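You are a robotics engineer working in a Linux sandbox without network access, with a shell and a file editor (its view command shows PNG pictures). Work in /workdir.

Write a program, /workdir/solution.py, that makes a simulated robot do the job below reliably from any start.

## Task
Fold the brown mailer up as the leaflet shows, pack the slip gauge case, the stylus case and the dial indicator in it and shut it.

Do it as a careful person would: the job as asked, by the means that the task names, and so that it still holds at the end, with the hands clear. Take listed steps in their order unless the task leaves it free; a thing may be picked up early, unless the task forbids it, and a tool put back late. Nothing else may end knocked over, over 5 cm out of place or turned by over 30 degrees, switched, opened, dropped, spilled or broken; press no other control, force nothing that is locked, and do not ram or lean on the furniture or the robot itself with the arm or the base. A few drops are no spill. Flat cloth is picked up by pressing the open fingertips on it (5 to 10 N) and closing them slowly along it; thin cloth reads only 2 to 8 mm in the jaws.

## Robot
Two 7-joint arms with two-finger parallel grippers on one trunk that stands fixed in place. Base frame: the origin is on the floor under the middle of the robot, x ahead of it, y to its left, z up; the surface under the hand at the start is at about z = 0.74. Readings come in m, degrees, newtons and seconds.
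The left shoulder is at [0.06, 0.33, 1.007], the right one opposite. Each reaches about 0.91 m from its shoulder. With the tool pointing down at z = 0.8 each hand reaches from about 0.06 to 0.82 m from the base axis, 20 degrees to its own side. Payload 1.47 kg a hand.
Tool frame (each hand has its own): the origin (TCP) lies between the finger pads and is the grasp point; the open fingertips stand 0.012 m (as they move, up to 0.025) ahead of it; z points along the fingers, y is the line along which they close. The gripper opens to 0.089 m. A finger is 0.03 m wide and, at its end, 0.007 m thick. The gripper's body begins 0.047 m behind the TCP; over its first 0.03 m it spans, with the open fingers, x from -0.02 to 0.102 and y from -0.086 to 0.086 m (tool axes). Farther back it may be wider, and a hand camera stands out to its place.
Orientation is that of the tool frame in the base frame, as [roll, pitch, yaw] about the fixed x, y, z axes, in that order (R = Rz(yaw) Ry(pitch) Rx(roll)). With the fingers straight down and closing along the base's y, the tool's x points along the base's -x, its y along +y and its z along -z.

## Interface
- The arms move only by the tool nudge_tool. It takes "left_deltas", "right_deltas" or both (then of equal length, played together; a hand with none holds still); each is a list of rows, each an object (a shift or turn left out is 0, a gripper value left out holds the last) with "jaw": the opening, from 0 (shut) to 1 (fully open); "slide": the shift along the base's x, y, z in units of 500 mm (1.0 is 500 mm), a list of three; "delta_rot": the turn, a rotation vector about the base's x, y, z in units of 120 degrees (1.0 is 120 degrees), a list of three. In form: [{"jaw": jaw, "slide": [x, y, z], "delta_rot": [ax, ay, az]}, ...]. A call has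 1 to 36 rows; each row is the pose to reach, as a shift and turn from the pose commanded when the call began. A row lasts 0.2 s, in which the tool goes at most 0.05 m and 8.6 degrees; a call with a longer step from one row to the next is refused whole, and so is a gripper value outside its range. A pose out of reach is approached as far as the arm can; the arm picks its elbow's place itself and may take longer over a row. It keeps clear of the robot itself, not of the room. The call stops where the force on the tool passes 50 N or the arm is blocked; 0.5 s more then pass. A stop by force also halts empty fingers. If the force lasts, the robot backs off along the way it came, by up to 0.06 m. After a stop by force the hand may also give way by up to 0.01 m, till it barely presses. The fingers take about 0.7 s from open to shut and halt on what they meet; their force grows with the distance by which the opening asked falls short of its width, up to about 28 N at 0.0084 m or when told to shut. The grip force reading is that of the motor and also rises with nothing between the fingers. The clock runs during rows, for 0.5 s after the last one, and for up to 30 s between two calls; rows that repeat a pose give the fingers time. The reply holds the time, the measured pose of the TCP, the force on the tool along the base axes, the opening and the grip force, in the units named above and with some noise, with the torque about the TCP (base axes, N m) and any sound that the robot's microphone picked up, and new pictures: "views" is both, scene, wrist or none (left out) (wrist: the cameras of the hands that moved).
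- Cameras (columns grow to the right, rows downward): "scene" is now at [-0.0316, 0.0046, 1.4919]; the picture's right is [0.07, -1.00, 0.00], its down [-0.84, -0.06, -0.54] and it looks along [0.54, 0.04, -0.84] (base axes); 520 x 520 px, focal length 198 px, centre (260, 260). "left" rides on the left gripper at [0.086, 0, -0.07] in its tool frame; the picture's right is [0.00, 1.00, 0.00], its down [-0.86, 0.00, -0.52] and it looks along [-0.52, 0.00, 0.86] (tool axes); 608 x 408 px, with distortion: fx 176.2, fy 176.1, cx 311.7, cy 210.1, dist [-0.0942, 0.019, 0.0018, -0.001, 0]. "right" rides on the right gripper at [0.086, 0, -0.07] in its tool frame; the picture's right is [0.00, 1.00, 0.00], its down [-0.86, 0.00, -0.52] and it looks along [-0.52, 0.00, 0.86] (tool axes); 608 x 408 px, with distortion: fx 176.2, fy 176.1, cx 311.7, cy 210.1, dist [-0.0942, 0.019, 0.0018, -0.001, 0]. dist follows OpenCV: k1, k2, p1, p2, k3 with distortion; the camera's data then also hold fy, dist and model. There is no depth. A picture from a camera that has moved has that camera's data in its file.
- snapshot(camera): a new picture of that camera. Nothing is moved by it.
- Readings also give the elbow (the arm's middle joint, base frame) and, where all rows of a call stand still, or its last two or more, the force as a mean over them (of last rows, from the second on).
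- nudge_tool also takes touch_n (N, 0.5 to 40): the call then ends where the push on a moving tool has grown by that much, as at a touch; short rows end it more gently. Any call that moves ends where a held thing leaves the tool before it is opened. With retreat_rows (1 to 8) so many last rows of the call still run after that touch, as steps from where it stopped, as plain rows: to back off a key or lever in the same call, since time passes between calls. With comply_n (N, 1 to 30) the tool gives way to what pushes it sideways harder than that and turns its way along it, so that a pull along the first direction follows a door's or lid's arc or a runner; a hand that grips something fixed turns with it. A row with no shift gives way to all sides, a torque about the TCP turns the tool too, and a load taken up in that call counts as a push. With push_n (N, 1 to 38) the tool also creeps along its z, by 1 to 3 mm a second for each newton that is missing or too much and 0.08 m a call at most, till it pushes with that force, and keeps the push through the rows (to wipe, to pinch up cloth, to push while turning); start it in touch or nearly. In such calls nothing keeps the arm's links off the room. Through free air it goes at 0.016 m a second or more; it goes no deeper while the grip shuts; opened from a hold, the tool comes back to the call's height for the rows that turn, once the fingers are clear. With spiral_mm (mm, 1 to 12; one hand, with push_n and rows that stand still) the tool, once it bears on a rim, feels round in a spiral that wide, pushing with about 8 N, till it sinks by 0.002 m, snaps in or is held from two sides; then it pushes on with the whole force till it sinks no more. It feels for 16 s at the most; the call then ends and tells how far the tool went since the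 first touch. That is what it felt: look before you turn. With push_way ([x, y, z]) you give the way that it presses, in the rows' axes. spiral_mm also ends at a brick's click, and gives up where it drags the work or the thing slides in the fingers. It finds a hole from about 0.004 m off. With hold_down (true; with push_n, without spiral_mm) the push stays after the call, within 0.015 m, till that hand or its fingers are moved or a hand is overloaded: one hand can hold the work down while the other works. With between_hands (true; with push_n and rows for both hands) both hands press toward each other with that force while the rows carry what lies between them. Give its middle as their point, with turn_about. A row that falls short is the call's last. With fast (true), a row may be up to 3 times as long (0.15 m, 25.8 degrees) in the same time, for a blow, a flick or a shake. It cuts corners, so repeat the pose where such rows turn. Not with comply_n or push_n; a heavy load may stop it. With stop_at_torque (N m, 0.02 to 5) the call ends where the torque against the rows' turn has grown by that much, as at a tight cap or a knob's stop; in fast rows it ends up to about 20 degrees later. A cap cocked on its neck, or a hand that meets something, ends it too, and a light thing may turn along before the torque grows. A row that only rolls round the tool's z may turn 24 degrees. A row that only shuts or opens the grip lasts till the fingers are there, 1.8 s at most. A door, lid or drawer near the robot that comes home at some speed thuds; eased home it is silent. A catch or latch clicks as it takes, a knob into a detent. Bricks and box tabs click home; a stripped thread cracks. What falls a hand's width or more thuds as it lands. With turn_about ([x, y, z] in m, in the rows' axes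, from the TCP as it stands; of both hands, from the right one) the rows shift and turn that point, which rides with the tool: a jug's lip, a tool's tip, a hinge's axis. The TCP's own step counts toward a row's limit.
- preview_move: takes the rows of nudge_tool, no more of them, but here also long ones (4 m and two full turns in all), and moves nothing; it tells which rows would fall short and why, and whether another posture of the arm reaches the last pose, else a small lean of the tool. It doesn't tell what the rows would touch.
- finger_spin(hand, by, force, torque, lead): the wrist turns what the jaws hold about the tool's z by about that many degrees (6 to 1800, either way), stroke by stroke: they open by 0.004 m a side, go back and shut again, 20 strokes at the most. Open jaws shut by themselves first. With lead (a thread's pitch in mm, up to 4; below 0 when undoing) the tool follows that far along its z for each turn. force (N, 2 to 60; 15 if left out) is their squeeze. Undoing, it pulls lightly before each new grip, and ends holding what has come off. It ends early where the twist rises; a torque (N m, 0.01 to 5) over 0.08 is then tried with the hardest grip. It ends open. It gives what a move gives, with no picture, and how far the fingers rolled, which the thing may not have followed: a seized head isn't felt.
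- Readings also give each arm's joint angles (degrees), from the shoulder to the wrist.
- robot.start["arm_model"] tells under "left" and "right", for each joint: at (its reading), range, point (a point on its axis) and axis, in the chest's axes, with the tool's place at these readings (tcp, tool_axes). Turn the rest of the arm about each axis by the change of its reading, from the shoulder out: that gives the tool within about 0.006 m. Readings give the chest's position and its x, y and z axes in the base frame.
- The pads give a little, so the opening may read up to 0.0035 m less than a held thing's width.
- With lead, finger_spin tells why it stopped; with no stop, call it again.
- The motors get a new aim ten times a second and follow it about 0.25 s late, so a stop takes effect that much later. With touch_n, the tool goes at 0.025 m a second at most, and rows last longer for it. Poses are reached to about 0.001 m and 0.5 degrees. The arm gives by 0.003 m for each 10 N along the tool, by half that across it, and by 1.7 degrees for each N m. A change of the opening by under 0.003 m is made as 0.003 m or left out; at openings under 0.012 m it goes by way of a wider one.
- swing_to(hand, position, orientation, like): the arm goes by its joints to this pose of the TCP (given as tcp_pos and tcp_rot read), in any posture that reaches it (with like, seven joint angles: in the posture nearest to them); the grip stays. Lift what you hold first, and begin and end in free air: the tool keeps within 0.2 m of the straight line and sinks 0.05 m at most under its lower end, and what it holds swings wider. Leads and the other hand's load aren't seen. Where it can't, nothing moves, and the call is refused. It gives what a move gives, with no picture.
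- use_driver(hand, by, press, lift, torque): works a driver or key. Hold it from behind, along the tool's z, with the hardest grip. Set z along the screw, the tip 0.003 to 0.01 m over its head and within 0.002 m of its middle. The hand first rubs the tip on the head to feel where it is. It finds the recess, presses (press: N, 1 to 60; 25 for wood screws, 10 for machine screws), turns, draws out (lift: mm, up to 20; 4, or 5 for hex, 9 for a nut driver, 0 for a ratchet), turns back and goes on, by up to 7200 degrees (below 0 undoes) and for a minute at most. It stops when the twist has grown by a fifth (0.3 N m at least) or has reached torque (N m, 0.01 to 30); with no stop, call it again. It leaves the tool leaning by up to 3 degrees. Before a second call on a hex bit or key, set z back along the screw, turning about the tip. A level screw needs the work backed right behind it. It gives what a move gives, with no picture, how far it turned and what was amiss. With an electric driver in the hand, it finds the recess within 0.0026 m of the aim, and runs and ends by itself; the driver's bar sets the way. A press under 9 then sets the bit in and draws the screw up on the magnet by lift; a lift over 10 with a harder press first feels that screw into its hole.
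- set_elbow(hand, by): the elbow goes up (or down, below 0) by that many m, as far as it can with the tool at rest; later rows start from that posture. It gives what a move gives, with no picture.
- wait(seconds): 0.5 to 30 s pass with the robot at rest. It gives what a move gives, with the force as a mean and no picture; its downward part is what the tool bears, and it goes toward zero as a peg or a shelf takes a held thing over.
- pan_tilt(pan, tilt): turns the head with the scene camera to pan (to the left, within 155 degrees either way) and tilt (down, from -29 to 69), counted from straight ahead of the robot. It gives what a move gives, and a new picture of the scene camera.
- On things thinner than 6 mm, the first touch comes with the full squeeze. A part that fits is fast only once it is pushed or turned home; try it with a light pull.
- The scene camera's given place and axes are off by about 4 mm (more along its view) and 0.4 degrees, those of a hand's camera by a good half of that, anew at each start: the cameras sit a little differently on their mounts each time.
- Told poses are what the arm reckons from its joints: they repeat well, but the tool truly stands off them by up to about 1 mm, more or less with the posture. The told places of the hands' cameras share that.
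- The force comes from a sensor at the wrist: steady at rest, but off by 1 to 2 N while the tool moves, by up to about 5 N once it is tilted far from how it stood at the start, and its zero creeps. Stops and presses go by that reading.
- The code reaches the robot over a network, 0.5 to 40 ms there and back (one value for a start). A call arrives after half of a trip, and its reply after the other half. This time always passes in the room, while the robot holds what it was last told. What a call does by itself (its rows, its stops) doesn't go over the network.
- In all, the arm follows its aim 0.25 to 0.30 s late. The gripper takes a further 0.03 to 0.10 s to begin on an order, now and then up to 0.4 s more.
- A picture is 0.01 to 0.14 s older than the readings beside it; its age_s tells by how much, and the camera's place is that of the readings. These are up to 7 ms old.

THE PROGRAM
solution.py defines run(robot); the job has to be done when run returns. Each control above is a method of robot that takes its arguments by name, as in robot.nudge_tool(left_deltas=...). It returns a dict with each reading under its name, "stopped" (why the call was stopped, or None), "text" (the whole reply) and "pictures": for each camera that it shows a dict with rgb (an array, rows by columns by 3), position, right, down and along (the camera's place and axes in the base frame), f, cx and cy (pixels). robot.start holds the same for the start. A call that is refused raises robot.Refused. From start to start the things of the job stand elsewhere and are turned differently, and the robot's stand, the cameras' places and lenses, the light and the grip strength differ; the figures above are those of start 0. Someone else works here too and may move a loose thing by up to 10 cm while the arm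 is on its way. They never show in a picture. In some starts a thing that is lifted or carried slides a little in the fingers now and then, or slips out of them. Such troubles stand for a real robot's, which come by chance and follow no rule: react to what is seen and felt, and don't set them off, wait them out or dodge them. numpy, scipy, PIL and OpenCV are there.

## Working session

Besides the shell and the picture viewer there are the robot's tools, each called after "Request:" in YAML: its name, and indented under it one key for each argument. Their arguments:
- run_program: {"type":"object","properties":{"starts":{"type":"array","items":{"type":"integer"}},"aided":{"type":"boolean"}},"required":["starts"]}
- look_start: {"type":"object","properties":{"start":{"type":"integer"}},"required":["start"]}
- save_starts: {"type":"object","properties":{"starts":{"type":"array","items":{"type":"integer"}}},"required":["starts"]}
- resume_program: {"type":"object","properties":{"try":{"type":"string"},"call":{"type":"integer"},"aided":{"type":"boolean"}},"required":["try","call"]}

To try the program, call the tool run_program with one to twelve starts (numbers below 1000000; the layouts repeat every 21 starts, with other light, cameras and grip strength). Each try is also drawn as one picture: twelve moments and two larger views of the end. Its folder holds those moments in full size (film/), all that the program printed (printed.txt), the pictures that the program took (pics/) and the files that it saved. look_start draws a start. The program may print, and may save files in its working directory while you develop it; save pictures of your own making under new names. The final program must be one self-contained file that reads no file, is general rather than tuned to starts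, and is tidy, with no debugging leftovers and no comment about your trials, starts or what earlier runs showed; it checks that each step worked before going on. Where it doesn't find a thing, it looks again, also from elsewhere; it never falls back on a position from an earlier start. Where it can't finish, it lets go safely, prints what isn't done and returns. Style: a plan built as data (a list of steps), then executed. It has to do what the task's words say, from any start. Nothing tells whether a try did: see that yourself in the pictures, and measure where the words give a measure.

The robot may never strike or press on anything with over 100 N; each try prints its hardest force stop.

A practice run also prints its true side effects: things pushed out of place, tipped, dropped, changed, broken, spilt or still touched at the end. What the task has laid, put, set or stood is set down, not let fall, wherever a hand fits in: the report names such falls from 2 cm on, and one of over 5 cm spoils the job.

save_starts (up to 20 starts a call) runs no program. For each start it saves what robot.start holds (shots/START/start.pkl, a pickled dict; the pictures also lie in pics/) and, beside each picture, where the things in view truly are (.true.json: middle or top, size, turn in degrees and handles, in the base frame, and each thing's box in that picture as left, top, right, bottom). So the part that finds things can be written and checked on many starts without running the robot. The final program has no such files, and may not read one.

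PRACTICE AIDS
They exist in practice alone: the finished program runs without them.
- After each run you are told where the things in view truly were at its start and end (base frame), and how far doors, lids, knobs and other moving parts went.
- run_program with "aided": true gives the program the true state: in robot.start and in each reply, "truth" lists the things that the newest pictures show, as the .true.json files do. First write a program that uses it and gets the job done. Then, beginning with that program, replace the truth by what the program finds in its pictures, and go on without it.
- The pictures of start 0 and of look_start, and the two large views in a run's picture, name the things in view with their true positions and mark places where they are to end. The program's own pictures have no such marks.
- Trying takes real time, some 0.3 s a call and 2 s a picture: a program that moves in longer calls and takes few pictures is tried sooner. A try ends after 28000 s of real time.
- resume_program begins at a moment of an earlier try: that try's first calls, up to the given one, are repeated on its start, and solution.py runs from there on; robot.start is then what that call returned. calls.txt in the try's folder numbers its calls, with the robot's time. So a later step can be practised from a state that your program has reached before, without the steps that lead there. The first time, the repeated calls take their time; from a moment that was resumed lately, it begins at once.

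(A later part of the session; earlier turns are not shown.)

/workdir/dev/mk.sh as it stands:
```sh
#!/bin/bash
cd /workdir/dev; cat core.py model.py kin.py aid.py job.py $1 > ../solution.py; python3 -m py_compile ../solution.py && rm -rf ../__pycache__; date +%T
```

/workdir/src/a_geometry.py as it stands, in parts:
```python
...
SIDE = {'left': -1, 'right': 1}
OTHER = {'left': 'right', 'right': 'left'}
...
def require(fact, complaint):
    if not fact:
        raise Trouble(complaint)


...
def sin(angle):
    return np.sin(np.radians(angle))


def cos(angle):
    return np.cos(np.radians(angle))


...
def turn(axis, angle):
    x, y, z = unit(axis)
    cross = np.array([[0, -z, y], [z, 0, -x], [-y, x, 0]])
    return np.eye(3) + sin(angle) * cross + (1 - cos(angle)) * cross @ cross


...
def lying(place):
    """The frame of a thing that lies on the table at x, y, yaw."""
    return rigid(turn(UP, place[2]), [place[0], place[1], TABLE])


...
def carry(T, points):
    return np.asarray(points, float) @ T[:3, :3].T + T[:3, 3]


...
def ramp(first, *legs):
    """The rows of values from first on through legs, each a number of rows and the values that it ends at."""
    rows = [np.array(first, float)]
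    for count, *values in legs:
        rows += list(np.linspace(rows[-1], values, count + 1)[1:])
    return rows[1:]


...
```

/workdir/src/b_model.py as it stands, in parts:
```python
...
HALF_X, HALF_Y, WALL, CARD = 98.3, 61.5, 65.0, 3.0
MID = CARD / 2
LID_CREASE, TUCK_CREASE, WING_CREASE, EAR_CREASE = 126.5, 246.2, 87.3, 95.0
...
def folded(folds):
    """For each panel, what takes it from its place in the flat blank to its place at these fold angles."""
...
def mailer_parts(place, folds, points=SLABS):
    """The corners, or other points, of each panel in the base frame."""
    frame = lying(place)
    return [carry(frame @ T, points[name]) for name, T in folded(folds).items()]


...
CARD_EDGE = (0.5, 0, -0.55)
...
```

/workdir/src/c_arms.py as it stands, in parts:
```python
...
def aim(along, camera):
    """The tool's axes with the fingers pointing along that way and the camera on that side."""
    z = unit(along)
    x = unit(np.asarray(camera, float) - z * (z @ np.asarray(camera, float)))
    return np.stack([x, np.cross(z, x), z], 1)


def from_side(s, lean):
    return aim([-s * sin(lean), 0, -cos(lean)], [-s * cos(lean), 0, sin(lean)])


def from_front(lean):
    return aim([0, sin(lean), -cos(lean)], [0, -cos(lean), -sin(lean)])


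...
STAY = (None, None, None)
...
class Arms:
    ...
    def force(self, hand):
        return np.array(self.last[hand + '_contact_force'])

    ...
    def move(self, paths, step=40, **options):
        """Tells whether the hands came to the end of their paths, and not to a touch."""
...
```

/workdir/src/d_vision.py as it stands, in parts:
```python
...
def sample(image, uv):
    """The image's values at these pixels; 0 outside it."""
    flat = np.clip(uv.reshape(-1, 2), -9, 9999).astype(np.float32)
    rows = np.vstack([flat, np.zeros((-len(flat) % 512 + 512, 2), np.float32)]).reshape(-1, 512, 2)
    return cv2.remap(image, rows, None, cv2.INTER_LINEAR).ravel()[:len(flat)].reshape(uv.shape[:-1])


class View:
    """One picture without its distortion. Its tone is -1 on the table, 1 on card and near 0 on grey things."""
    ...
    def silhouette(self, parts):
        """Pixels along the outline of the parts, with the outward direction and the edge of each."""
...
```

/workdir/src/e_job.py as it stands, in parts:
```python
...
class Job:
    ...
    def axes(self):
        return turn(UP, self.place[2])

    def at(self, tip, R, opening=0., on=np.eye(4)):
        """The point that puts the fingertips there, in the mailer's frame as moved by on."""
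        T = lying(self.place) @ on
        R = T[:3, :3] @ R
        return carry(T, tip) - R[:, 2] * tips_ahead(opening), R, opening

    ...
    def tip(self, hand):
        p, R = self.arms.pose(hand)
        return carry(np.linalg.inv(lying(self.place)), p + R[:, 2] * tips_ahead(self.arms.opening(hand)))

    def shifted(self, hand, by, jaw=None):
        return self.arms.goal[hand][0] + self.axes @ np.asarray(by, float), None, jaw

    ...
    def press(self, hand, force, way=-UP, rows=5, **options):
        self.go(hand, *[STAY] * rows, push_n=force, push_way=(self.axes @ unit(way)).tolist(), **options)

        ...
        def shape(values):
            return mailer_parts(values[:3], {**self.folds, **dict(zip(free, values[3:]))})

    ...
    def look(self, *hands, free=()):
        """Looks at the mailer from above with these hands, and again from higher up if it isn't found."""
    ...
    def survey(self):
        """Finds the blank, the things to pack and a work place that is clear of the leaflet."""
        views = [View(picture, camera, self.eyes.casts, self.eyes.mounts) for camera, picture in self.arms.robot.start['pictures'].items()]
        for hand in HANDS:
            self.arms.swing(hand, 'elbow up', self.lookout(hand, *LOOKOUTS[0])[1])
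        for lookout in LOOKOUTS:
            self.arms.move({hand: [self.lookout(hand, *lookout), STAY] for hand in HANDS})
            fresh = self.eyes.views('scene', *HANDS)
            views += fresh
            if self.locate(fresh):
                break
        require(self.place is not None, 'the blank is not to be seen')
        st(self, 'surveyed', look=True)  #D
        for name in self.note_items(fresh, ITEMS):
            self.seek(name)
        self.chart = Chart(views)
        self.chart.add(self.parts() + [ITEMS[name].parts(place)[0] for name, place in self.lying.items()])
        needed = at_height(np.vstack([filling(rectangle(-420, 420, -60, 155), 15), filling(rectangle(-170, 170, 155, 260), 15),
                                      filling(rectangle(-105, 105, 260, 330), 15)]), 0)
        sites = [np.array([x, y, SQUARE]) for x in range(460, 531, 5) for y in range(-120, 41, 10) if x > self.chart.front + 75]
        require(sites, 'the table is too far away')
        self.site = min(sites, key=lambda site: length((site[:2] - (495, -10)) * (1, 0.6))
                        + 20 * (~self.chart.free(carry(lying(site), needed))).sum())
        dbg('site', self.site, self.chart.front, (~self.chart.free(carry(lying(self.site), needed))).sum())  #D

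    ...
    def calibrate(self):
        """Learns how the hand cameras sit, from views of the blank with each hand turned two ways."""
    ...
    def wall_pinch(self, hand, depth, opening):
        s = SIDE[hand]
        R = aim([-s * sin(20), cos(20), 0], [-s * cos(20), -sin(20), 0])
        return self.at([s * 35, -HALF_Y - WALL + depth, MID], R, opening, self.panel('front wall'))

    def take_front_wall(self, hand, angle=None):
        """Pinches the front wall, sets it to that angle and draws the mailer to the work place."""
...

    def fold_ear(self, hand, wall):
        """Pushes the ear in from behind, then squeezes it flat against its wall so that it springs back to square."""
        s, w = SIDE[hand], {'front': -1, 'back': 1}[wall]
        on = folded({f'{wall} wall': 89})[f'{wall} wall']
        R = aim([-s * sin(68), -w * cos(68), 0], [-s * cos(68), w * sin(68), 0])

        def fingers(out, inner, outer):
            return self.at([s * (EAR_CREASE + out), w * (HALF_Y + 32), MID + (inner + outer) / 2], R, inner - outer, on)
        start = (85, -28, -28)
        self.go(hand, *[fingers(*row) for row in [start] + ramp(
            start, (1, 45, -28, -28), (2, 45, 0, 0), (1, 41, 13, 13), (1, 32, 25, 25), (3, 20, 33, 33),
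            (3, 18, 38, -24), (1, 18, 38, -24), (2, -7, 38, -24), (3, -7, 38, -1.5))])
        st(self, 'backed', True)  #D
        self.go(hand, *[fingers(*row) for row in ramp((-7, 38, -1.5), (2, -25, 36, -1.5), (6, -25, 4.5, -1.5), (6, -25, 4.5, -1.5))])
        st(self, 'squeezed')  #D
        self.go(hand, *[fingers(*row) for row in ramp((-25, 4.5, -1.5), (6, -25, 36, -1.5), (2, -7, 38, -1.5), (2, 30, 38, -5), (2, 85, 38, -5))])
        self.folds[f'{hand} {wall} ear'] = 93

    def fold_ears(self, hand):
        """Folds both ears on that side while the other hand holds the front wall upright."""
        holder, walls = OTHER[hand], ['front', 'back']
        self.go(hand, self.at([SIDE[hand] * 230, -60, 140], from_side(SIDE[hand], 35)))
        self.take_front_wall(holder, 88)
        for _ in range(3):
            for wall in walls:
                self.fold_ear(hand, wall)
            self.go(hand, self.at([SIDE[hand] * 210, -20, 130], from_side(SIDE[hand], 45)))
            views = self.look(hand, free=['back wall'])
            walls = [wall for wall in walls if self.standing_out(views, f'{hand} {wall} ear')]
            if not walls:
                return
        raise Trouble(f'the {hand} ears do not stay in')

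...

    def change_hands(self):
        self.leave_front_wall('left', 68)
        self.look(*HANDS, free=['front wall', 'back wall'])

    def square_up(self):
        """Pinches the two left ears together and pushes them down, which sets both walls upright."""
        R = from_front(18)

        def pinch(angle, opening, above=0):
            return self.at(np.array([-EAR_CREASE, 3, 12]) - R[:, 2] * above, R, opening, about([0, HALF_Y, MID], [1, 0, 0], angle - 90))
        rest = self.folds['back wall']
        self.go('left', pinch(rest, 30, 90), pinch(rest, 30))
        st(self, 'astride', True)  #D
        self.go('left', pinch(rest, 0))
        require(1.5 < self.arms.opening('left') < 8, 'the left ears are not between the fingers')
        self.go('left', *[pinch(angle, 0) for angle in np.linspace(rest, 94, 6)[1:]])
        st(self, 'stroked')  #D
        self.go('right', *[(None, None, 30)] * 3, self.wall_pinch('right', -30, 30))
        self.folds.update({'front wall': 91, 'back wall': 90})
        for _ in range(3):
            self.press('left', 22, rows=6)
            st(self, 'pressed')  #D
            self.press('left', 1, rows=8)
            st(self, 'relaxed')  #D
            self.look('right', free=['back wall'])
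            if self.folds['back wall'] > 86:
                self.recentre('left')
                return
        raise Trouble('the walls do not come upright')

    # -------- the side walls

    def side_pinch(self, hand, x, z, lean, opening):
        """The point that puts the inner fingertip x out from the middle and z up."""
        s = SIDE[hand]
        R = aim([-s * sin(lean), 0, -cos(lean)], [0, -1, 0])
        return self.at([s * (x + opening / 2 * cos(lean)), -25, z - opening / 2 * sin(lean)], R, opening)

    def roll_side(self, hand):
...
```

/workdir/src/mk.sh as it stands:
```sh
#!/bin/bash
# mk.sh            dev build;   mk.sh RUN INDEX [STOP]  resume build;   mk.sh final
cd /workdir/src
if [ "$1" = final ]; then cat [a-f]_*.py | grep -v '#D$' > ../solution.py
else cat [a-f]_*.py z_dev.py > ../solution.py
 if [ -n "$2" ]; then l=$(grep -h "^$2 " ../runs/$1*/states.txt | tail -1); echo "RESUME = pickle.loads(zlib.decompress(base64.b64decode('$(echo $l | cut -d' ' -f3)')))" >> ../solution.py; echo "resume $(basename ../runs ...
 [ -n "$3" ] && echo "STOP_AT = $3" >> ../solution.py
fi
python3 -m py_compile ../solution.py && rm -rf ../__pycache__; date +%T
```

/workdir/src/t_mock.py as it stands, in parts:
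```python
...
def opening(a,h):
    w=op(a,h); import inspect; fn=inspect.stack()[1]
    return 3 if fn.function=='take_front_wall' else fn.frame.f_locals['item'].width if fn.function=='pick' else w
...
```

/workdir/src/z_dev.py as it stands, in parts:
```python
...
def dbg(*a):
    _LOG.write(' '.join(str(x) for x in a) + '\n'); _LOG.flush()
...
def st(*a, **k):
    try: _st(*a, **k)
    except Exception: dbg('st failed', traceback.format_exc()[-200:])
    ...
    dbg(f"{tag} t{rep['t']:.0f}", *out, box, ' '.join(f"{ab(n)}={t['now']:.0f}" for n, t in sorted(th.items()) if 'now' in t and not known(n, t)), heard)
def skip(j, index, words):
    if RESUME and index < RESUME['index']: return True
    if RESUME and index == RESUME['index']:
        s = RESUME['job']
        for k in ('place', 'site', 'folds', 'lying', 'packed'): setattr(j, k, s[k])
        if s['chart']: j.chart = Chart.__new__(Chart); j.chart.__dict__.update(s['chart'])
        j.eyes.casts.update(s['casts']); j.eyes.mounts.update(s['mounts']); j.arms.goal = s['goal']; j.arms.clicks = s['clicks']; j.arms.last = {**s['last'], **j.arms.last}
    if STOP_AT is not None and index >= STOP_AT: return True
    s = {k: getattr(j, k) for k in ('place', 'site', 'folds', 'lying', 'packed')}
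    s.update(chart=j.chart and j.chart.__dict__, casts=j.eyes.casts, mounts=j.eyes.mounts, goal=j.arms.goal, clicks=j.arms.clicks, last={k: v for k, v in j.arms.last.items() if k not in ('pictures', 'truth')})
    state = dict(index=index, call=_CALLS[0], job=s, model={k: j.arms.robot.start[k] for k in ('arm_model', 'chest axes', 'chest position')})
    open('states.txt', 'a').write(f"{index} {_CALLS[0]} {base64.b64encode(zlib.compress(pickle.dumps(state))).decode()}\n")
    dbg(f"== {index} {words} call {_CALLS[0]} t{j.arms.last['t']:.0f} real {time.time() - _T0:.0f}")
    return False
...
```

```bash
cd /workdir; for r in 021 022 023 024 025 026; do echo "## $r"; grep -h -v "^[0-9 ]" runs/${r}_*/log.txt | sed 's/q\[[^]]*\]//g' | cut -c1-215 | head -24; done 2>/dev/null | head -110
```

```text
## 021
let go t118 L(-35.1,-95.8,81.1) F(0.4,0.4,-0.3) w30 R(197.9,-47.0,137.4) F(1.0,0.1,-0.1) w43 B(3,2,1) y-90 t0 bw=75 fw=67 rbe=93 rfe=94 
away t121 L(-199.7,-51.1,99.5) F(-0.0,1.4,-0.7) w0  R(198.2,-47.2,137.3) F(1.0,0.0,-0.2) w43  B(3,2,1) y-90 t0 bw~75 rfe=94 
pinched t126 L(-202.8,-53.6,99.5) F(0.1,1.0,-0.8) w0  R(34.8,-75.2,35.8) F(0.5,0.1,1.1) w3  B(-0,1,2) y-90 t0 bw=75 fw=68 rbe=92 rfe=94 
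upright t127 L(-197.8,-49.0,99.6) F(0.2,1.0,-0.7) w0  R(35.3,-63.4,38.6) F(0.3,-0.1,1.7) w3  B(0,0,2) y-90 t0 bw=73 fw=88 rbe=92 rfe=93 
behind t130 L(-140.5,-90.5,32.4) F(0.0,1.6,-0.8) w0  R(35.2,-63.0,38.8) F(0.2,-0.1,0.2) w3  B(0,0,2) y-90 t0 bw=73 fw=88 rbe=92 rfe=93 
pushed t131 L(-115.7,-29.3,33.9) F(-1.1,0.8,-0.2) w0 R(35.6,-62.8,38.4) F(1.5,0.6,0.2) w3 B(1,1,1) y-91 t0 bw=73 fw=88 lfe=68 rbe=92 rfe=93 
backed t134 L(-87.9,-44.5,34.2) F(-0.6,1.3,-0.9) w39 R(35.3,-63.0,38.7) F(1.4,-0.1,0.4) w3 B(0,0,2) y-90 t0 bw=73 fw=88 lfe=110 rbe=92 rfe=93 
squeezed t138 L(-69.8,-60.3,33.9) F(-0.1,1.4,-0.7) w7 R(35.2,-63.2,38.8) F(0.4,-0.6,1.1) w3 B(0,0,2) y-90 t0 bw=73 fw=88 lfe=172 rbe=92 rfe=93 
left t141 L(-180.2,-46.5,33.9) F(0.1,1.4,-0.6) w42 R(35.2,-63.1,38.6) F(0.7,-0.2,0.5) w3 B(0,0,2) y-90 t0 bw=73 fw=88 lfe=94 rbe=92 rfe=93 
behind t143 L(-140.9,89.9,33.1) F(0.0,1.3,-0.8) w0  R(35.2,-63.0,38.6) F(0.3,-0.1,0.3) w3  B(0,0,2) y-90 t0 bw=73 fw=88 lfe=94 rbe=92 rfe=93 
pushed t146 L(-115.7,28.8,34.2) F(-1.1,1.8,-0.8) w0 R(35.4,-63.2,38.5) F(1.1,-0.5,0.1) w3 B(0,0,2) y-90 t0 bw=90 fw=88 lbe=70 lfe=94 rbe=92 rfe=93 
backed t148 L(-88.0,43.3,34.1) F(-0.6,2.5,-1.1) w40 R(35.4,-63.4,38.5) F(1.4,-1.4,0.4) w3 B(-0,-1,2) y-90 t0 bw=89 fw=88 lbe=110 lfe=94 rbe=92 rfe=93 
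squeezed t151 L(-71.0,60.8,33.6) F(-2.0,3.5,0.3) w7 R(35.9,-63.3,38.4) F(2.6,-1.8,0.6) w3 B(1,-1,1) y-90 t0 bw=88 fw=88 lbe=172 lfe=94 llw=-4 lid=-5 rbe=92 rfe=93 
left t154 L(-179.6,44.9,33.7) F(0.2,1.5,-0.6) w42 R(35.3,-62.9,38.6) F(0.7,-0.0,0.5) w3 B(0,0,2) y-90 t0 bw=79 fw=88 lbe=93 lfe=94 rbe=92 rfe=93 
SWING left [  22.    9.    6.  119.   -4.   49. -149.] [  22.7    8.7    5.9  118.9   -3.7   48.9 -149.1] 2.6999999999999886
astride t160 L(-95.8,7.2,25.5) F(-0.1,0.1,0.1) w30  R(35.1,-63.0,38.6) F(0.5,-0.2,0.2) w3  B(0,0,2) y-90 t0 bw=77 fw=88 lbe=93 lfe=94 rbe=92 rfe=93 
light t161 L(-94.7,7.2,26.0) F(-0.8,-0.1,-0.1) w3 R(35.2,-63.0,38.6) F(0.5,-0.2,0.3) w3 B(0,0,2) y-90 t0 bw=77 fw=88 lbe=91 lfe=91 rbe=92 rfe=93 
stroked t163 L(-92.1,8.8,21.5) F(-2.3,0.5,19.0) w3 R(35.4,-61.7,38.4) F(-0.1,3.2,-0.9) w4 B(1,-2,1) y-91 t0 bw=79 fw=92 lbe=92 lfe=92 rbe=92 rfe=93 
gripped t163 L(-92.6,6.3,14.4) F(-0.5,4.5,21.5) w3 R(35.5,-62.3,38.4) F(0.2,2.6,0.4) w4 B(1,-2,1) y-91 t0 bw=83 fw=92 lbe=91 lfe=92 rbe=92 rfe=93 
let go t166 L(-93.3,4.4,9.7) F(1.3,5.1,14.9) w3 R(35.4,-65.2,91.4) F(0.7,-0.3,-0.1) w30 B(1,-3,1) y-91 t0 bw=88 fw=92 lbe=91 lfe=91 rbe=92 rfe=93 
end t167 L(-93.3,4.3,9.4) F(1.6,4.9,14.8) w3 R(35.2,-64.8,91.5) F(0.5,-0.1,0.0) w30 B(1,-3,1) y-91 t0 bw=88 fw=92 lbe=91 lfe=91 rbe=92 rfe=93 
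## 022
x t168 L(-94.3,5.2,8.4) F(0.6,4.1,17.9) w3 R(35.3,-61.5,91.3) F(0.5,0.0,-0.1) w30 B(0,-0,1) y-91 t0 bw=90 fw=92 lbe=91 lfe=91 rbe=92 rfe=93 
SWING right [ -92.   75.   84.  135.  -47.   52. -155.] [ -91.4   75.1   83.7  134.5  -46.8   52.1 -154.7] 3.8999999999999773
beside t174 L(-94.3,4.9,8.0) F(0.5,3.8,17.6) w3  R(249.2,-25.2,7.5) F(0.8,-0.4,0.2) w0  B(0,-0,1) y-91 t0 bw=90 fw=92 lbe=91 lfe=91 
rolled t175 L(-95.6,4.7,8.3) F(1.1,3.0,19.3) w3 R(249.1,-25.5,7.8) F(0.6,-0.1,0.1) w0 B(-1,-0,16) y-91 t8 bw=90 fw=92 lbe=91 lfe=91 low=8 
under t176 L(-95.7,4.7,8.2) F(0.6,2.8,19.6) w3 R(214.7,-25.0,19.7) F(3.1,0.3,0.1) w0 B(-1,-0,16) y-91 t8 bw=90 fw=92 lbe=91 lfe=91 low=8 row=3 
level t177 L(-94.7,4.8,8.0) F(-1.0,2.6,19.7) w3 R(214.0,-25.2,19.5) F(0.9,-0.1,-0.8) w0 B(0,-0,2) y-91 t1 bw=90 fw=92 lbe=91 lfe=91 riw=7 row=13 rwt=8 
rising t179 L(-94.7,4.8,7.9) F(-0.7,2.6,19.4) w3 R(178.0,-25.4,85.7) F(1.4,0.3,-0.8) w0 B(0,-0,3) y-91 t1 bw=90 fw=92 lbe=91 lfe=91 riw=6 row=45 rwt=7 
risen t181 L(-94.7,4.7,7.9) F(-0.0,2.5,19.0) w3  R(105.2,-25.7,111.1) F(1.6,-0.2,0.3) w0  B(0,-0,2) y-91 t0 bw~90 fw=92 lbe=90 lfe=91 rfe=93 riw=6 row=84 rwt=6 
roll30 t183 L(-94.8,4.7,7.9) F(0.0,2.9,19.1) w3 R(95.7,-25.1,80.7) F(3.2,0.2,1.0) w64 B(0,-0,2) y-91 t0 bw~90 fw=92 lbe=91 lfe=91 rbe=92 rfe=93 riw=13 row=90 rwt=18 
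roll60 t185 L(-94.7,4.6,7.9) F(-0.2,2.3,19.4) w3 R(81.9,-25.4,65.9) F(1.6,0.0,1.8) w68 B(0,-0,1) y-91 t0 bw~90 fw=92 lbe=91 lfe=91 rbe=92 rfe=93 riw=12 row=90 rwt=48 
roll90 t186 L(-94.7,4.6,7.9) F(-0.3,2.5,19.4) w3 R(76.4,-25.1,45.5) F(1.2,0.0,3.0) w65 B(0,-0,1) y-91 t0 fw=92 lbe=91 lfe=91 rbe=92 rfe=93 riw=25 row=90 rwt=68 
roll120 t188 L(-94.8,4.6,8.0) F(-0.8,1.5,20.1) w3 R(78.1,-25.5,36.4) F(-0.5,-0.0,2.6) w50 B(0,-0,1) y-91 t0 fw=91 lbe=91 lfe=91 rbe=92 rfe=93 riw=52 row=90 rwt=69 
roll150 t189 L(-94.8,4.6,8.0) F(-0.2,2.2,19.7) w3 R(84.9,-25.4,30.3) F(-0.4,-0.4,1.5) w30 B(0,-0,1) y-91 t0 fw=91 lbe=91 lfe=91 rbe=92 rfe=93 riw=81 row=90 rwt=69 
STOPPED stopped in row 4 (right hand): the held thing left the tool; the commanded pose is now the measured one
roll170 t191 L(-94.8,3.9,7.8) F(-0.1,-0.5,0.6) w3  R(91.3,-25.6,27.8) F(0.4,0.0,-0.2) w18  B(0,-0,2) y-91 t0 fw=91 lbe=91 lfe=91 rbe=90 rfe=90 riw=99 row=89 rwt=69 
roll180 t192 L(-94.3,4.4,8.0) F(0.1,0.3,0.8) w3 R(95.1,-24.7,28.6) F(0.0,-0.3,-0.2) w11 B(-0,1,2) y-91 t0 fw=91 lbe=91 lfe=91 rbe=90 rfe=90 riw=109 row=90 rwt=69 
squeezed t194 L(-94.8,4.2,7.9) F(-0.2,-0.0,1.2) w3 R(95.5,-25.0,28.5) F(0.2,-0.2,-0.1) w9 B(0,-0,2) y-91 t0 fw=91 lbe=90 lfe=91 rbe=90 rfe=90 riw=111 row=90 rwt=69 
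open t195 L(-95.3,4.5,8.1) F(-0.1,0.2,0.5) w3 R(95.8,-24.6,98.9) F(0.8,0.2,0.1) w30 B(-0,2,2) y-90 t0 bw~89 fw=91 lbe=90 lfe=90 rbe=90 rfe=89 riw=59 row=51 
end t198 L(-94.7,4.4,8.1) F(-0.2,0.1,1.3) w3 R(95.1,-25.0,98.9) F(0.5,-0.1,-0.1) w30 B(1,1,1) y-90 t0 bw~89 fw=91 lbe=90 lfe=90 rbe=90 rfe=89 riw=59 row=51 
## 023
x t168 L(-94.2,5.2,8.0) F(-0.6,0.7,22.9) w3 R(35.3,-61.6,91.4) F(0.5,0.0,0.0) w30 B(0,-0,1) y-91 t0 bw=90 fw=92 lbe=91 lfe=91 rbe=92 rfe=93 
SWING right [ -55.   44.   90.  132.  -58.   40. -106.] [ -55.2   44.    90.3  132.3  -58.1   39.7 -106.2] 3.700000000000017
hold t178 L(-94.8,4.9,8.1) F(-1.8,1.1,0.6) w3  R(-0.8,0.5,6.1) F(10.0,-6.3,29.0) w0  B(-0,1,1) y-91 t0 bw=90 fw=92 lbe=91 lfe=91 rbe=92 rfe=93 
up0.0 t179 L(-94.8,4.9,8.1) F(-1.7,2.5,-0.1) w3 R(-0.9,0.4,6.0) F(11.2,-7.1,31.4) w0 B(-0,1,1) y-91 t0 bw=90 fw=92 lbe=91 lfe=91 rbe=92 rfe=93 
up1.5 t180 L(-95.2,4.7,9.6) F(-1.4,3.5,0.1) w3 R(-1.0,0.5,6.0) F(11.2,-7.2,31.6) w0 B(-0,1,1) y-91 t0 bw=88 fw=90 lbe=91 lfe=91 rbe=92 rfe=93 
up3.1 t181 L(-95.1,4.8,11.2) F(-1.7,3.1,0.2) w3 R(-1.0,0.5,6.0) F(10.9,-7.0,31.4) w0 B(-0,1,1) y-91 t0 bw=87 fw=89 lbe=91 lfe=91 rbe=92 rfe=93 
up4.9 t182 L(-95.1,4.5,13.0) F(-1.5,0.3,0.0) w3 R(-1.1,0.5,6.0) F(10.7,-6.7,31.3) w0 B(-1,1,1) y-91 t0 bw=85 fw=87 lbe=91 lfe=91 rbe=92 rfe=93 
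up7.6 t182 L(-95.1,5.0,15.7) F(-2.1,0.8,-0.3) w3 R(-1.6,0.9,6.1) F(9.8,-6.2,31.0) w0 B(-1,1,1) y-91 t0 bw=82 fw=84 lbe=91 lfe=91 rbe=92 rfe=93 
eased t184 L(-94.3,5.1,17.2) F(0.0,0.0,0.0) w3 R(-0.1,-0.2,99.9) F(0.5,-0.3,-0.2) w0 B(-0,1,3) y-91 t0 bw=82 fw=84 lbe=91 lfe=91 rbe=92 rfe=93 
beside t188 L(-94.4,5.1,17.1) F(0.0,-0.1,0.1) w3  R(249.9,-24.4,8.5) F(0.5,-0.1,0.1) w0  B(1,1,2) y-91 t0 bw=82 fw=84 lbe=90 lfe=90 
rolled t189 L(-97.3,5.4,17.9) F(0.2,0.4,0.3) w3 R(249.7,-24.5,8.4) F(0.5,-0.1,0.0) w0 B(-1,2,18) y-90 t9 bw=82 fw=84 lbe=90 lfe=90 low=7 
under t190 L(-98.0,5.6,18.1) F(-1.4,0.3,0.1) w3 R(214.4,-24.9,20.2) F(1.7,-0.1,-0.1) w0 B(-2,2,18) y-90 t9 bw=82 fw=84 lbe=90 lfe=91 low=7 row=2 
level t191 L(-94.8,5.2,17.5) F(-0.8,-0.1,0.3) w3 R(214.5,-25.1,20.0) F(1.5,-0.3,-0.5) w0 B(1,2,5) y-90 t1 bw=82 fw=84 lbe=90 lfe=90 riw=7 row=13 rwt=7 
rising t193 L(-94.7,4.9,17.5) F(-0.5,-0.0,0.5) w3 R(178.5,-24.9,85.8) F(1.6,0.0,-1.0) w0 B(1,2,5) y-90 t1 bw=82 fw=84 lbe=90 lfe=90 rfe=93 riw=6 row=44 rwt=7 
risen t195 L(-94.8,5.0,17.2) F(-0.8,0.1,-0.2) w3  R(105.5,-24.5,111.4) F(1.9,-0.3,-0.1) w0  B(1,2,4) y-90 t1 bw~81 fw=84 lbe=90 lfe=90 rbe=92 rfe=93 riw=6 row=84 rwt=7 
roll30 t197 L(-95.4,5.3,17.1) F(-2.2,0.6,-0.2) w3 R(96.3,-24.5,80.8) F(3.1,-0.5,1.0) w64 B(-1,1,2) y-91 t0 bw~81 fw=84 lbe=92 lfe=92 rbe=99 rfe=102 riw=13 row=91 rwt=15 
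roll60 t199 L(-94.5,5.2,17.3) F(-0.3,0.3,-0.2) w3 R(81.3,-24.4,65.1) F(1.5,-0.8,2.6) w65 B(-0,1,2) y-91 t0 fw=84 lbe=91 lfe=91 rbe=101 rfe=105 riw=13 row=92 rwt=47 
roll90 t200 L(-95.1,5.2,17.1) F(-0.8,0.2,0.0) w3 R(77.3,-24.5,45.7) F(1.7,-0.1,2.1) w68 B(-0,1,2) y-91 t0 fw=84 lbe=91 lfe=91 rbe=99 rfe=102 riw=12 row=91 rwt=76 
roll120 t202 L(-94.8,5.2,17.2) F(-0.5,-0.0,-0.2) w3 R(78.5,-24.6,36.9) F(0.8,-0.2,3.3) w50 B(-0,1,2) y-91 t0 fw=84 lbe=91 lfe=91 rbe=96 rfe=96 riw=46 row=91 rwt=73 
STOPPED stopped in row 4 (right hand): the held thing left the tool; the commanded pose is now the measured one
roll150 t203 L(-94.4,5.1,17.3) F(0.2,-0.1,0.1) w3 R(85.8,-25.1,31.5) F(0.0,-0.7,1.9) w31 B(-0,1,2) y-91 t0 fw=84 lbe=90 lfe=91 rbe=90 rfe=91 riw=75 row=89 rwt=72 
roll170 t205 L(-94.4,5.2,17.1) F(-0.5,0.1,0.0) w3  R(91.4,-25.3,29.1) F(0.6,-0.2,0.2) w18  B(-0,1,2) y-91 t0 fw=84 lbe=91 lfe=91 rbe=89 rfe=89 riw=96 row=89 rwt=70 
roll180 t206 L(-94.1,5.2,17.0) F(0.3,0.1,0.0) w3 R(95.2,-24.7,28.4) F(-0.1,-0.2,0.1) w12 B(1,1,2) y-91 t0 fw=84 lbe=90 lfe=90 rbe=90 rfe=90 riw=106 row=90 rwt=70 
squeezed t207 L(-94.5,5.3,16.9) F(-0.7,0.6,-0.1) w3 R(95.5,-25.0,28.5) F(1.0,-1.0,0.5) w10 B(-0,1,2) y-91 t0 fw=84 lbe=91 lfe=91 rbe=90 rfe=90 riw=111 row=90 rwt=69 
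## 024
x t168 L(-94.2,5.2,8.0) F(-0.6,0.7,22.6) w3 R(35.3,-61.6,91.4) F(0.6,-0.1,-0.1) w30 B(0,-0,1) y-91 t0 bw=90 fw=92 lbe=91 lfe=91 rbe=92 rfe=93 
x t169 L(-94.2,5.2,8.0) F(-0.5,0.6,22.5) w3 R(35.3,-61.7,91.4) F(0.6,0.0,0.0) w30 B(0,-0,1) y-91 t0 bw=90 fw=92 lbe=91 lfe=91 rbe=92 rfe=93 
x t171 L(-94.2,5.2,7.9) F(-0.9,0.6,22.7) w3 R(156.3,-62.1,131.8) F(0.5,-0.1,-0.1) w30 B(0,-0,1) y-91 t0 bw=90 fw=92 lbe=91 lfe=91 rfe=93 
up t171 L(-94.2,5.2,7.9) F(0.7,3.1,17.2) w3 R(155.7,-61.5,131.9) F(0.5,-0.1,0.0) w30 B(0,-0,1) y-91 t0 bw=90 fw=92 lbe=91 lfe=91 rfe=93 
SWING right [ -92.   75.   84.  135.  -47.   52. -155.] [ -91.4   75.    83.5  134.6  -46.7   51.8 -154.8] 4.299999999999983
beside t177 L(-94.3,4.9,7.9) F(0.7,3.0,16.8) w3  R(249.9,-24.9,8.2) F(0.3,0.1,0.2) w0  B(0,-0,1) y-91 t0 bw=90 fw=92 lbe=91 lfe=91 
rolled t178 L(-95.4,4.6,8.1) F(3.4,4.2,16.9) w3 R(249.2,-25.4,8.1) F(0.5,-0.1,0.1) w0 B(-1,-0,16) y-91 t9 bw=90 fw=92 lbe=91 low=9 
under t179 L(-95.6,4.6,8.1) F(3.3,4.3,16.3) w3 R(214.7,-24.6,20.7) F(2.8,-0.2,0.1) w0 B(-1,-0,16) y-91 t9 bw=90 fw=92 lbe=91 low=9 rfe=93 row=2 
level t180 L(-94.7,4.6,7.7) F(0.5,3.3,16.7) w3 R(214.2,-24.8,20.2) F(1.0,-0.1,-0.7) w0 B(0,-0,3) y-91 t1 bw=90 fw=92 lbe=91 rfe=93 riw=7 row=13 rwt=8 
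rising t182 L(-94.8,4.6,7.7) F(0.6,3.6,16.5) w3 R(177.8,-24.8,85.6) F(1.4,-0.3,-0.8) w0 B(0,-0,3) y-91 t1 bw=90 fw=92 lbe=91 rfe=93 riw=6 row=45 rwt=7 
risen t183 L(-94.8,4.5,7.7) F(0.9,3.5,17.2) w3  R(105.2,-24.6,112.0) F(1.6,0.2,-0.1) w0  B(0,-0,2) y-91 t0 bw~90 fw=92 lbe=90 rbe=92 rfe=93 riw=5 row=84 rwt=6 
roll30 t186 L(-94.8,4.5,7.7) F(0.8,2.5,17.8) w3 R(96.1,-24.8,81.1) F(3.1,0.1,0.9) w64 B(0,-0,2) y-91 t0 bw~90 fw=92 lbe=91 rbe=92 rfe=93 riw=13 row=90 rwt=18 
roll75 t188 L(-94.8,4.5,7.7) F(0.6,3.0,17.5) w3 R(77.8,-25.2,56.2) F(0.3,0.2,2.4) w68 B(0,-0,1) y-91 t0 bw~90 fw=92 lbe=90 rbe=92 rfe=93 riw=12 row=90 rwt=62 
roll95 t190 L(-94.8,4.4,7.7) F(0.7,3.1,17.7) w3 R(77.2,-25.2,45.8) F(2.0,-0.9,5.9) w65 B(0,-0,1) y-91 t0 bw~90 fw=92 lbe=90 rbe=92 rfe=93 riw=23 row=90 rwt=70 
STOPPED stopped in row 3 (right hand): the held thing left the tool; the commanded pose is now the measured one
roll110 t192 L(-95.1,3.9,7.9) F(-0.3,-0.6,-0.2) w3 R(77.9,-25.1,40.2) F(0.4,-0.6,2.2) w56 B(0,-0,2) y-91 t0 bw~90 fw=91 lbe=90 rbe=92 rfe=93 riw=39 row=90 rwt=71 
roll130 t193 L(-95.0,4.3,8.0) F(-0.4,0.3,0.0) w3 R(79.8,-24.9,30.4) F(0.4,-0.1,1.8) w47 B(0,-0,1) y-91 t0 bw=90 fw=91 lbe=90 rbe=92 rfe=93 riw=35 row=89 rwt=94 
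roll150 t194 L(-94.3,4.4,8.2) F(0.6,-0.5,1.5) w3 R(84.1,-25.2,22.7) F(-1.2,-0.6,1.3) w35 B(1,-0,1) y-91 t0 bw=90 fw=91 lbe=90 rbe=91 rfe=91 riw=50 row=89 rwt=98 
roll165 t195 L(-94.6,4.5,8.2) F(1.1,-0.5,0.8) w3 R(89.0,-24.9,19.7) F(-1.1,-0.1,1.8) w25 B(1,-0,1) y-90 t0 bw=90 fw=91 lbe=90 rbe=90 rfe=90 riw=63 row=89 rwt=98 
roll173 t196 L(-94.4,4.4,8.2) F(1.9,-0.2,1.0) w3 R(89.7,-24.5,20.2) F(-4.1,-0.7,6.3) w24 B(2,-0,1) y-90 t0 bw=90 fw=91 lbe=89 rbe=90 rfe=90 riw=63 row=89 rwt=98 
roll180 t197 L(-93.3,4.2,8.2) F(3.6,-0.0,0.3) w3 R(92.0,-24.2,20.9) F(-5.9,-1.0,7.6) w24 B(4,1,1) y-90 t0 bw=90 fw=91 lbe=88 rbe=90 rfe=90 riw=64 row=89 rwt=98 
roll180 t198 L(-93.4,4.1,8.3) F(3.7,-0.0,0.2) w3 R(92.0,-24.1,20.9) F(-4.4,-2.3,9.5) w24 B(4,1,1) y-90 t0 fw=91 lbe=88 lfe=88 rbe=90 rfe=90 riw=64 row=89 rwt=97 
squeezed t199 L(-93.4,4.1,8.3) F(3.6,-0.2,0.2) w3 R(92.1,-24.2,20.9) F(-4.0,-1.8,10.2) w24 B(4,1,1) y-90 t0 fw=91 lbe=88 lfe=88 rbe=90 rfe=90 riw=65 row=89 rwt=97 
down t200 L(-93.4,4.1,8.3) F(3.7,0.1,0.3) w3 R(92.1,-24.1,20.9) F(-2.3,-4.1,15.7) w24 B(4,1,1) y-90 t0 fw=91 lbe=88 lfe=88 rbe=90 rfe=90 riw=66 row=89 rwt=96 
## 025
x t168 L(-94.2,5.2,8.0) F(-0.6,0.7,22.9) w3 R(35.3,-61.6,91.4) F(0.5,0.0,0.0) w30 B(0,-0,1) y-91 t0 bw=90 fw=92 lbe=91 lfe=91 rbe=92 rfe=93 
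x t170 L(-94.2,5.2,7.9) F(-1.0,0.6,22.8) w3 R(155.6,-61.5,131.4) F(0.3,-0.3,0.2) w30 B(0,-0,1) y-91 t0 bw=90 fw=92 lbe=91 lfe=91 rfe=93 
up t171 L(-95.5,2.1,7.9) F(1.4,3.1,9.1) w3 R(155.4,-61.0,131.1) F(0.2,-0.2,0.1) w30 B(-1,-2,1) y-91 t0 bw=90 fw=92 lbe=91 lfe=91 rfe=93 
up t171 L(-98.3,-1.8,8.1) F(0.7,1.0,2.8) w3 R(155.5,-61.0,131.1) F(0.2,-0.1,0.1) w30 B(-3,-5,2) y-90 t0 bw=90 fw=92 lbe=90 lfe=90 rfe=93 
up t172 L(-99.2,-2.9,9.0) F(-0.3,-0.1,-0.1) w3 R(155.4,-61.0,131.1) F(0.2,-0.2,0.0) w30 B(-4,-6,2) y-90 t0 bw=90 fw=92 lbe=90 lfe=90 rfe=93 
up t173 L(-99.0,-2.7,10.9) F(0.1,0.0,0.0) w3 R(155.4,-60.9,131.1) F(0.2,-0.2,0.0) w30 B(-4,-6,3) y-90 t1 bw=90 fw=92 lbe=90 lfe=90 rfe=93 
SWING right [ -92.   75.   84.  135.  -47.   52. -155.] [ -91.5   75.8   83.7  134.6  -47.2   52.2 -154.3] 4.199999999999989
beside t178 L(-98.9,-2.4,11.3) F(0.2,-0.4,0.0) w3  R(249.9,-25.0,7.4) F(0.6,-0.2,0.3) w0  B(-4,-5,3) y-90 t1 bw=90 fw=92 lbe=90 lfe=90 
rolled t179 L(-100.8,-2.1,11.5) F(-0.3,0.1,0.0) w3 R(250.1,-25.2,7.7) F(0.6,-0.1,0.2) w0 B(-6,-6,18) y-90 t8 bw=90 fw=92 lbe=90 lfe=90 low=5 lwt=2 
under t180 L(-100.9,-2.6,11.1) F(-0.3,0.2,0.1) w3 R(214.7,-25.2,19.4) F(1.2,-0.3,-0.2) w0 B(-6,-6,17) y-90 t8 bw=90 fw=92 lbe=90 lfe=90 low=6 row=2 
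level t182 L(-99.1,-3.1,11.6) F(-0.8,-0.5,0.0) w3 R(214.5,-25.4,19.3) F(1.7,-0.4,-0.4) w0 B(-4,-7,5) y-90 t0 bw=90 fw=92 lbe=90 lfe=90 riw=7 row=13 rwt=7 
rising t183 L(-98.8,-3.2,11.6) F(-0.4,-0.3,0.4) w3 R(178.4,-24.9,85.6) F(1.4,-0.1,-0.9) w0 B(-3,-7,5) y-90 t1 bw=90 fw=92 lbe=90 lfe=90 riw=6 row=43 rwt=7 
risen t185 L(-99.1,-2.9,11.3) F(-0.8,0.2,0.0) w3  R(105.4,-25.0,111.5) F(1.7,-0.5,0.1) w0  B(-4,-6,3) y-90 t1 bw~89 fw=91 lbe=90 lfe=90 rfe=93 riw=6 row=82 rwt=7 
roll30 t187 L(-99.8,-2.9,10.7) F(-2.0,0.4,0.4) w3 R(96.4,-25.1,80.1) F(3.2,-0.4,0.9) w64 B(-5,-7,3) y-90 t1 bw~89 fw=91 lbe=91 lfe=91 rbe=92 rfe=93 riw=12 row=90 rwt=15 
roll75 t190 L(-98.9,-2.7,11.2) F(-0.2,-0.3,0.0) w3 R(78.8,-25.2,55.9) F(0.4,-0.2,2.6) w68 B(-4,-6,3) y-90 t1 bw~89 fw=91 lbe=90 lfe=90 rbe=92 rfe=93 riw=13 row=90 rwt=61 
roll95 t191 L(-98.8,-2.9,11.2) F(0.2,-0.1,0.1) w3 R(77.3,-25.5,43.7) F(0.9,0.0,2.3) w64 B(-4,-6,3) y-90 t1 bw~89 fw=91 lbe=90 lfe=90 rbe=92 rfe=93 riw=11 row=90 rwt=84 
roll110 t192 L(-98.9,-2.9,11.0) F(0.1,-0.1,-0.1) w3 R(78.2,-25.2,39.3) F(1.3,-0.5,2.4) w56 B(-4,-6,3) y-90 t1 bw~89 fw=91 lbe=90 lfe=90 rbe=92 rfe=93 riw=12 row=90 rwt=98 
```

```bash
cd /workdir/src; ls ../runs/041*/pics/*.png | xargs -n1 basename | tr '\n' ' '; cat > t_show.py <<'EOF'
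"""t_show.py RUN x y yaw 'folds' pic [pic..]: overlay of votes"""
import json,sys,glob
from PIL import Image
for f in ('a_geometry','b_model','d_vision'): exec(open('/workdir/src/'+f+'.py').read())
def load(run,name,mounts=None):
    d=glob.glob(f'/workdir/runs/{run}*')[0]; p=json.load(open(f'{d}/pics/{name}.json')); p['rgb']=np.array(Image.open(f'{d}/pics/{name}.png').convert('RGB'))
    cam=name.split('_')[1]; v=View(p,cam,{},mounts or {cam:np.zeros(6)}); v.rgb=p['rgb']
    if p.get('dist') is not None:
        L=lambda c:np.array([[v.focal[0],0,c[0]],[0,v.focal[1],c[1]],[0,0,1]])
        v.rgb=cv2.remap(p['rgb'],*cv2.initUndistortRectifyMap(L(v.centre-30),np.array(p['dist'],float),None,L(v.centre),v.tone.shape[::-1],cv2.CV_32FC1),cv2.INTER_LINEAR)
    return v
def overlay(v,parts,levels=CARD_EDGE,k=2,pad=30):
    px,out,_=v.silhouette(parts); i,o=(sample(v.tone,px+w*out) for w in(-2.5,2.5))
    im=cv2.resize(v.rgb,None,fx=k,fy=k,interpolation=cv2.INTER_CUBIC)
    for p,a,b in zip(px,i,o):
        c=(0,255,0) if a>levels[0] and b<levels[2] else (255,0,0) if a<-.6 else (255,0,255) if b>levels[1]+.8 else (255,255,0)
        cv2.circle(im,tuple(np.round((p+.5)*k-.5).astype(int).tolist()),1,c,-1)
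    lo=np.maximum(px.min(0)-pad,0).astype(int)*k; hi=(px.max(0)+pad).astype(int)*k
    return im[lo[1]:hi[1],lo[0]:hi[0]]
def sheet(ims,path='/tmp/o.png'):
    h=max(i.shape[0] for i in ims); Image.fromarray(np.hstack([np.pad(i,((0,h-i.shape[0]),(0,4),(0,0))) for i in ims])).save(path)
if __name__=='__main__':
    parts=mailer_parts([float(x) for x in sys.argv[2:5]],eval(sys.argv[5]))
    sheet([overlay(load(sys.argv[1],n),parts) for n in sys.argv[6:]])
EOF
cat ../runs/041*/pics/$(ls ../runs/041*/pics | grep left.json | sed -n 9p) | head -c 600
```

```text
000_left.png 000_right.png 000_scene.png 004_scene.png 005_left.png 006_right.png 009_left.png 020_left.png 021_right.png 024_right.png 035_left.png 036_right.png 038_right.png 049_left.png 050_right.png 058_left.png 059_right.png 060_scene.png 061_left.png 062_right.png 069_left.png 070_right.png 077_left.png 078_right.png 081_left.png 085_right.png 106_left.png 107_right.png 138_left.png 139_right.png 156_right.png 158_scene.png 159_right.png 162_left.png 163_right.png 181_left.png 190_right.png 215_scene.png 216_left.png 217_right.png {"position": [0.3886, 0.2071, 1.0507], "right": [-0.256, 0.9667, -0.0004], "down": [0.8274, 0.2192, 0.517], "along": [0.4999, 0.132, -0.856], "f": 176.2, "cx": 311.7, "cy": 210.1, "fy": 176.1, "dist": [-0.0942, 0.019, 0.0018, -0.001, 0], "model": "radial", "age_s": 0.036}
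```

```bash
cd /workdir/src; grep -n snapshot ../runs/041*/calls.txt | cut -d: -f2 | awk '{printf "%s ",$1}'; tail -1 ../runs/041*/calls.txt; python3 t_show.py 041 490.6 -34.8 -88.8 {} 058_left 059_right
```

```text
4 5 6 8 17 18 20 29 30 32 41 42 48 49 50 51 52 58 59 65 66 68 71 88 89 114 115 128 130 131 134 135 150 158 181 182 183 185 320.1 s nudge_tool
```

View /tmp/o.png

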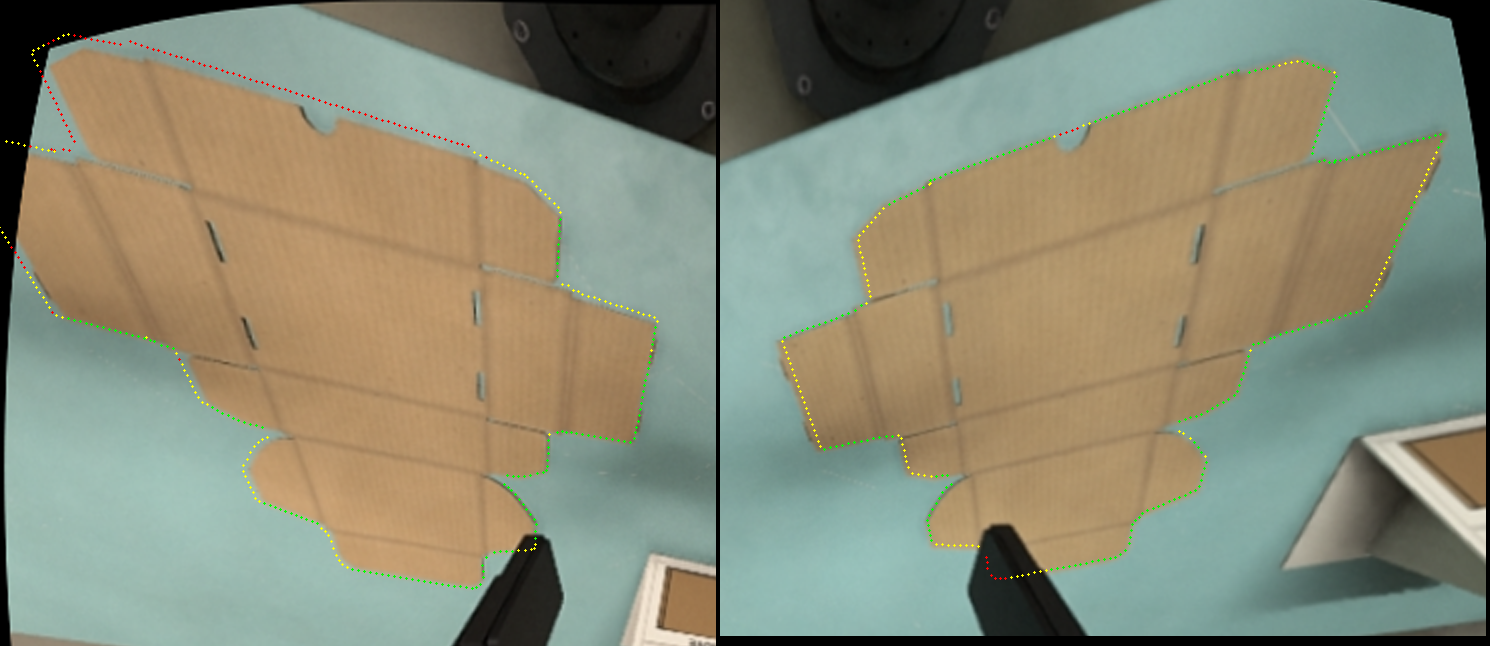

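```bash
cd /workdir/src; python3 - <<'EOF'
s=open('e_job.py').read()
def rep(a,b):
    global s
    assert s.count(a)==1,(s.count(a),a)
    s=s.replace(a,b)
rep("""        st(self, 'surveyed', look=True)  #D
""","""        self.eyes.calibrate(fresh, self.place)
        st(self, 'surveyed', look=True)  #D
""")
a=s.index("    def fold_ear(self"); b=s.index("    def change_hands(")
s=s[:a]+'''    def fold_ear(self, hand, wall):
        """Pushes the ear in from behind, then squeezes it flat against its wall so that it springs back to square.

        At the back wall the hand comes in tipped forward, so that its camera passes in front of the lid's wing.
        Tells whether the fingers felt the ear on the wall.
        """
        s, w = SIDE[hand], {'front': -1, 'back': 1}[wall]
        on = folded({f'{wall} wall': 89})[f'{wall} wall']
        R = aim([-s * sin(68), -w * cos(68), 0], [-s * cos(68), w * sin(68), 0])

        def go(first, *legs):
            self.go(hand, *[self.at([s * (EAR_CREASE + out), w * (HALF_Y + 32), MID + (inner + outer) / 2],
                                    turn([1, 0, 0], tipped * (w > 0)) @ R, inner - outer, on) for out, inner, outer, tipped in ramp(first, *legs)])
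        go((85, -28, -28, 0), (1, 85, -28, -28, 0), (1, 45, -28, -28, 0), (2, 45, 0, 0, 0), (1, 41, 13, 13, 5), (1, 32, 25, 25, 10),
           (3, 20, 33, 33, 14), (3, 18, 38, -24, 14), (1, 18, 38, -24, 14), (2, -7, 38, -24, 14), (3, -7, 38, -5, 14))
        st(self, 'backed', True)  #D
        go((-7, 38, -5, 14), (2, -25, 36, -4, 12), (6, -25, 4.5, -1.5, 0), (6, -25, 4.5, -1.5, 0))
        st(self, 'squeezed'); dbg(self.arms.opening(hand), self.arms.last[hand + '_gripper_force'])  #D
        felt = self.arms.opening(hand) > 6.3
        go((-25, 4.5, -1.5, 0), (6, -25, 36, -2.5, 5), (2, -7, 38, -4, 10), (2, 30, 38, -7, 10), (2, 85, 38, -7, 0))
        return felt

    def fold_ears(self, hand):
        """Folds both ears on that side while the other hand holds the front wall upright."""
        self.go(hand, self.at([SIDE[hand] * 230, -60, 140], from_side(SIDE[hand], 35)))
        self.take_front_wall(OTHER[hand], 88)
        for wall in ('front', 'back'):
            require(self.fold_ear(hand, wall) or self.fold_ear(hand, wall), f'the {hand} {wall} ear does not fold')
            self.folds[f'{hand} {wall} ear'] = 93
        self.go(hand, self.at([SIDE[hand] * 210, -20, 130], from_side(SIDE[hand], 45)))

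'''+s[b:]
a=s.index("    def square_up(self"); b=s.index("    # -------- the side walls")
s=s[:a]+'''    def square_up(self):
        """Pinches the two left ears together and pushes them down, which sets both walls upright."""
        R = from_front(18)
        self.look('left', free=['back wall'])
        rest = self.folds['front wall'] = self.folds['back wall']
        z = MID + 57 * cos(rest)

        def pinch(height, opening):
            return self.at(np.array([-EAR_CREASE, 4, z + 10]) - R[:, 2] * height, R, opening)
        self.arms.move({'right': [self.wall_pinch('right', 28, 0)], 'left': [pinch(90, 30)]})
        self.go('left', pinch(0, 30))
        st(self, 'astride', True); fine(self)  #D
        self.go('left', pinch(0, 0))
        require(1.5 < self.arms.opening('left') < 8, 'the left ears are not between the fingers')
        self.go('right', *[(None, None, 30)] * 3, self.wall_pinch('right', -30, 30))
        self.folds.update({'front wall': 89, 'back wall': 89})
        fine(self)  #D
        for k in range(9):  #D
            self.go('left', self.shifted('left', [0, 0, -2.5]), STAY); fine(self)  #D
        self.press('left', 1, rows=8)
        fine(self)  #D
        self.look('right', free=['back wall', 'front wall'])
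        fine(self)  #D

'''+s[b:]
open('e_job.py','w').write(s)
z=open('z_dev.py').read()
z=z.replace("def skip(","""def fine(j, hand='left', names=('front wall', 'back wall')):
    th = j.arms.robot.truth; m = th.get('brown mailer')
    dbg('   fine', j.tip(hand).round(1), (j.axes.T @ j.arms.force(hand)).round(1), round(j.arms.opening(hand), 1), [th.get('brown mailer ' + n, {}).get('now') for n in names], m and carry(np.linalg.inv(lying(j.place)), np.array(m['centre']) * 1000).round(1))
def skip(""")
open('z_dev.py','w').write(z)
EOF
./mk.sh 041 5 9
```

```text
resume 041_start10 call 115
12:14:30
```

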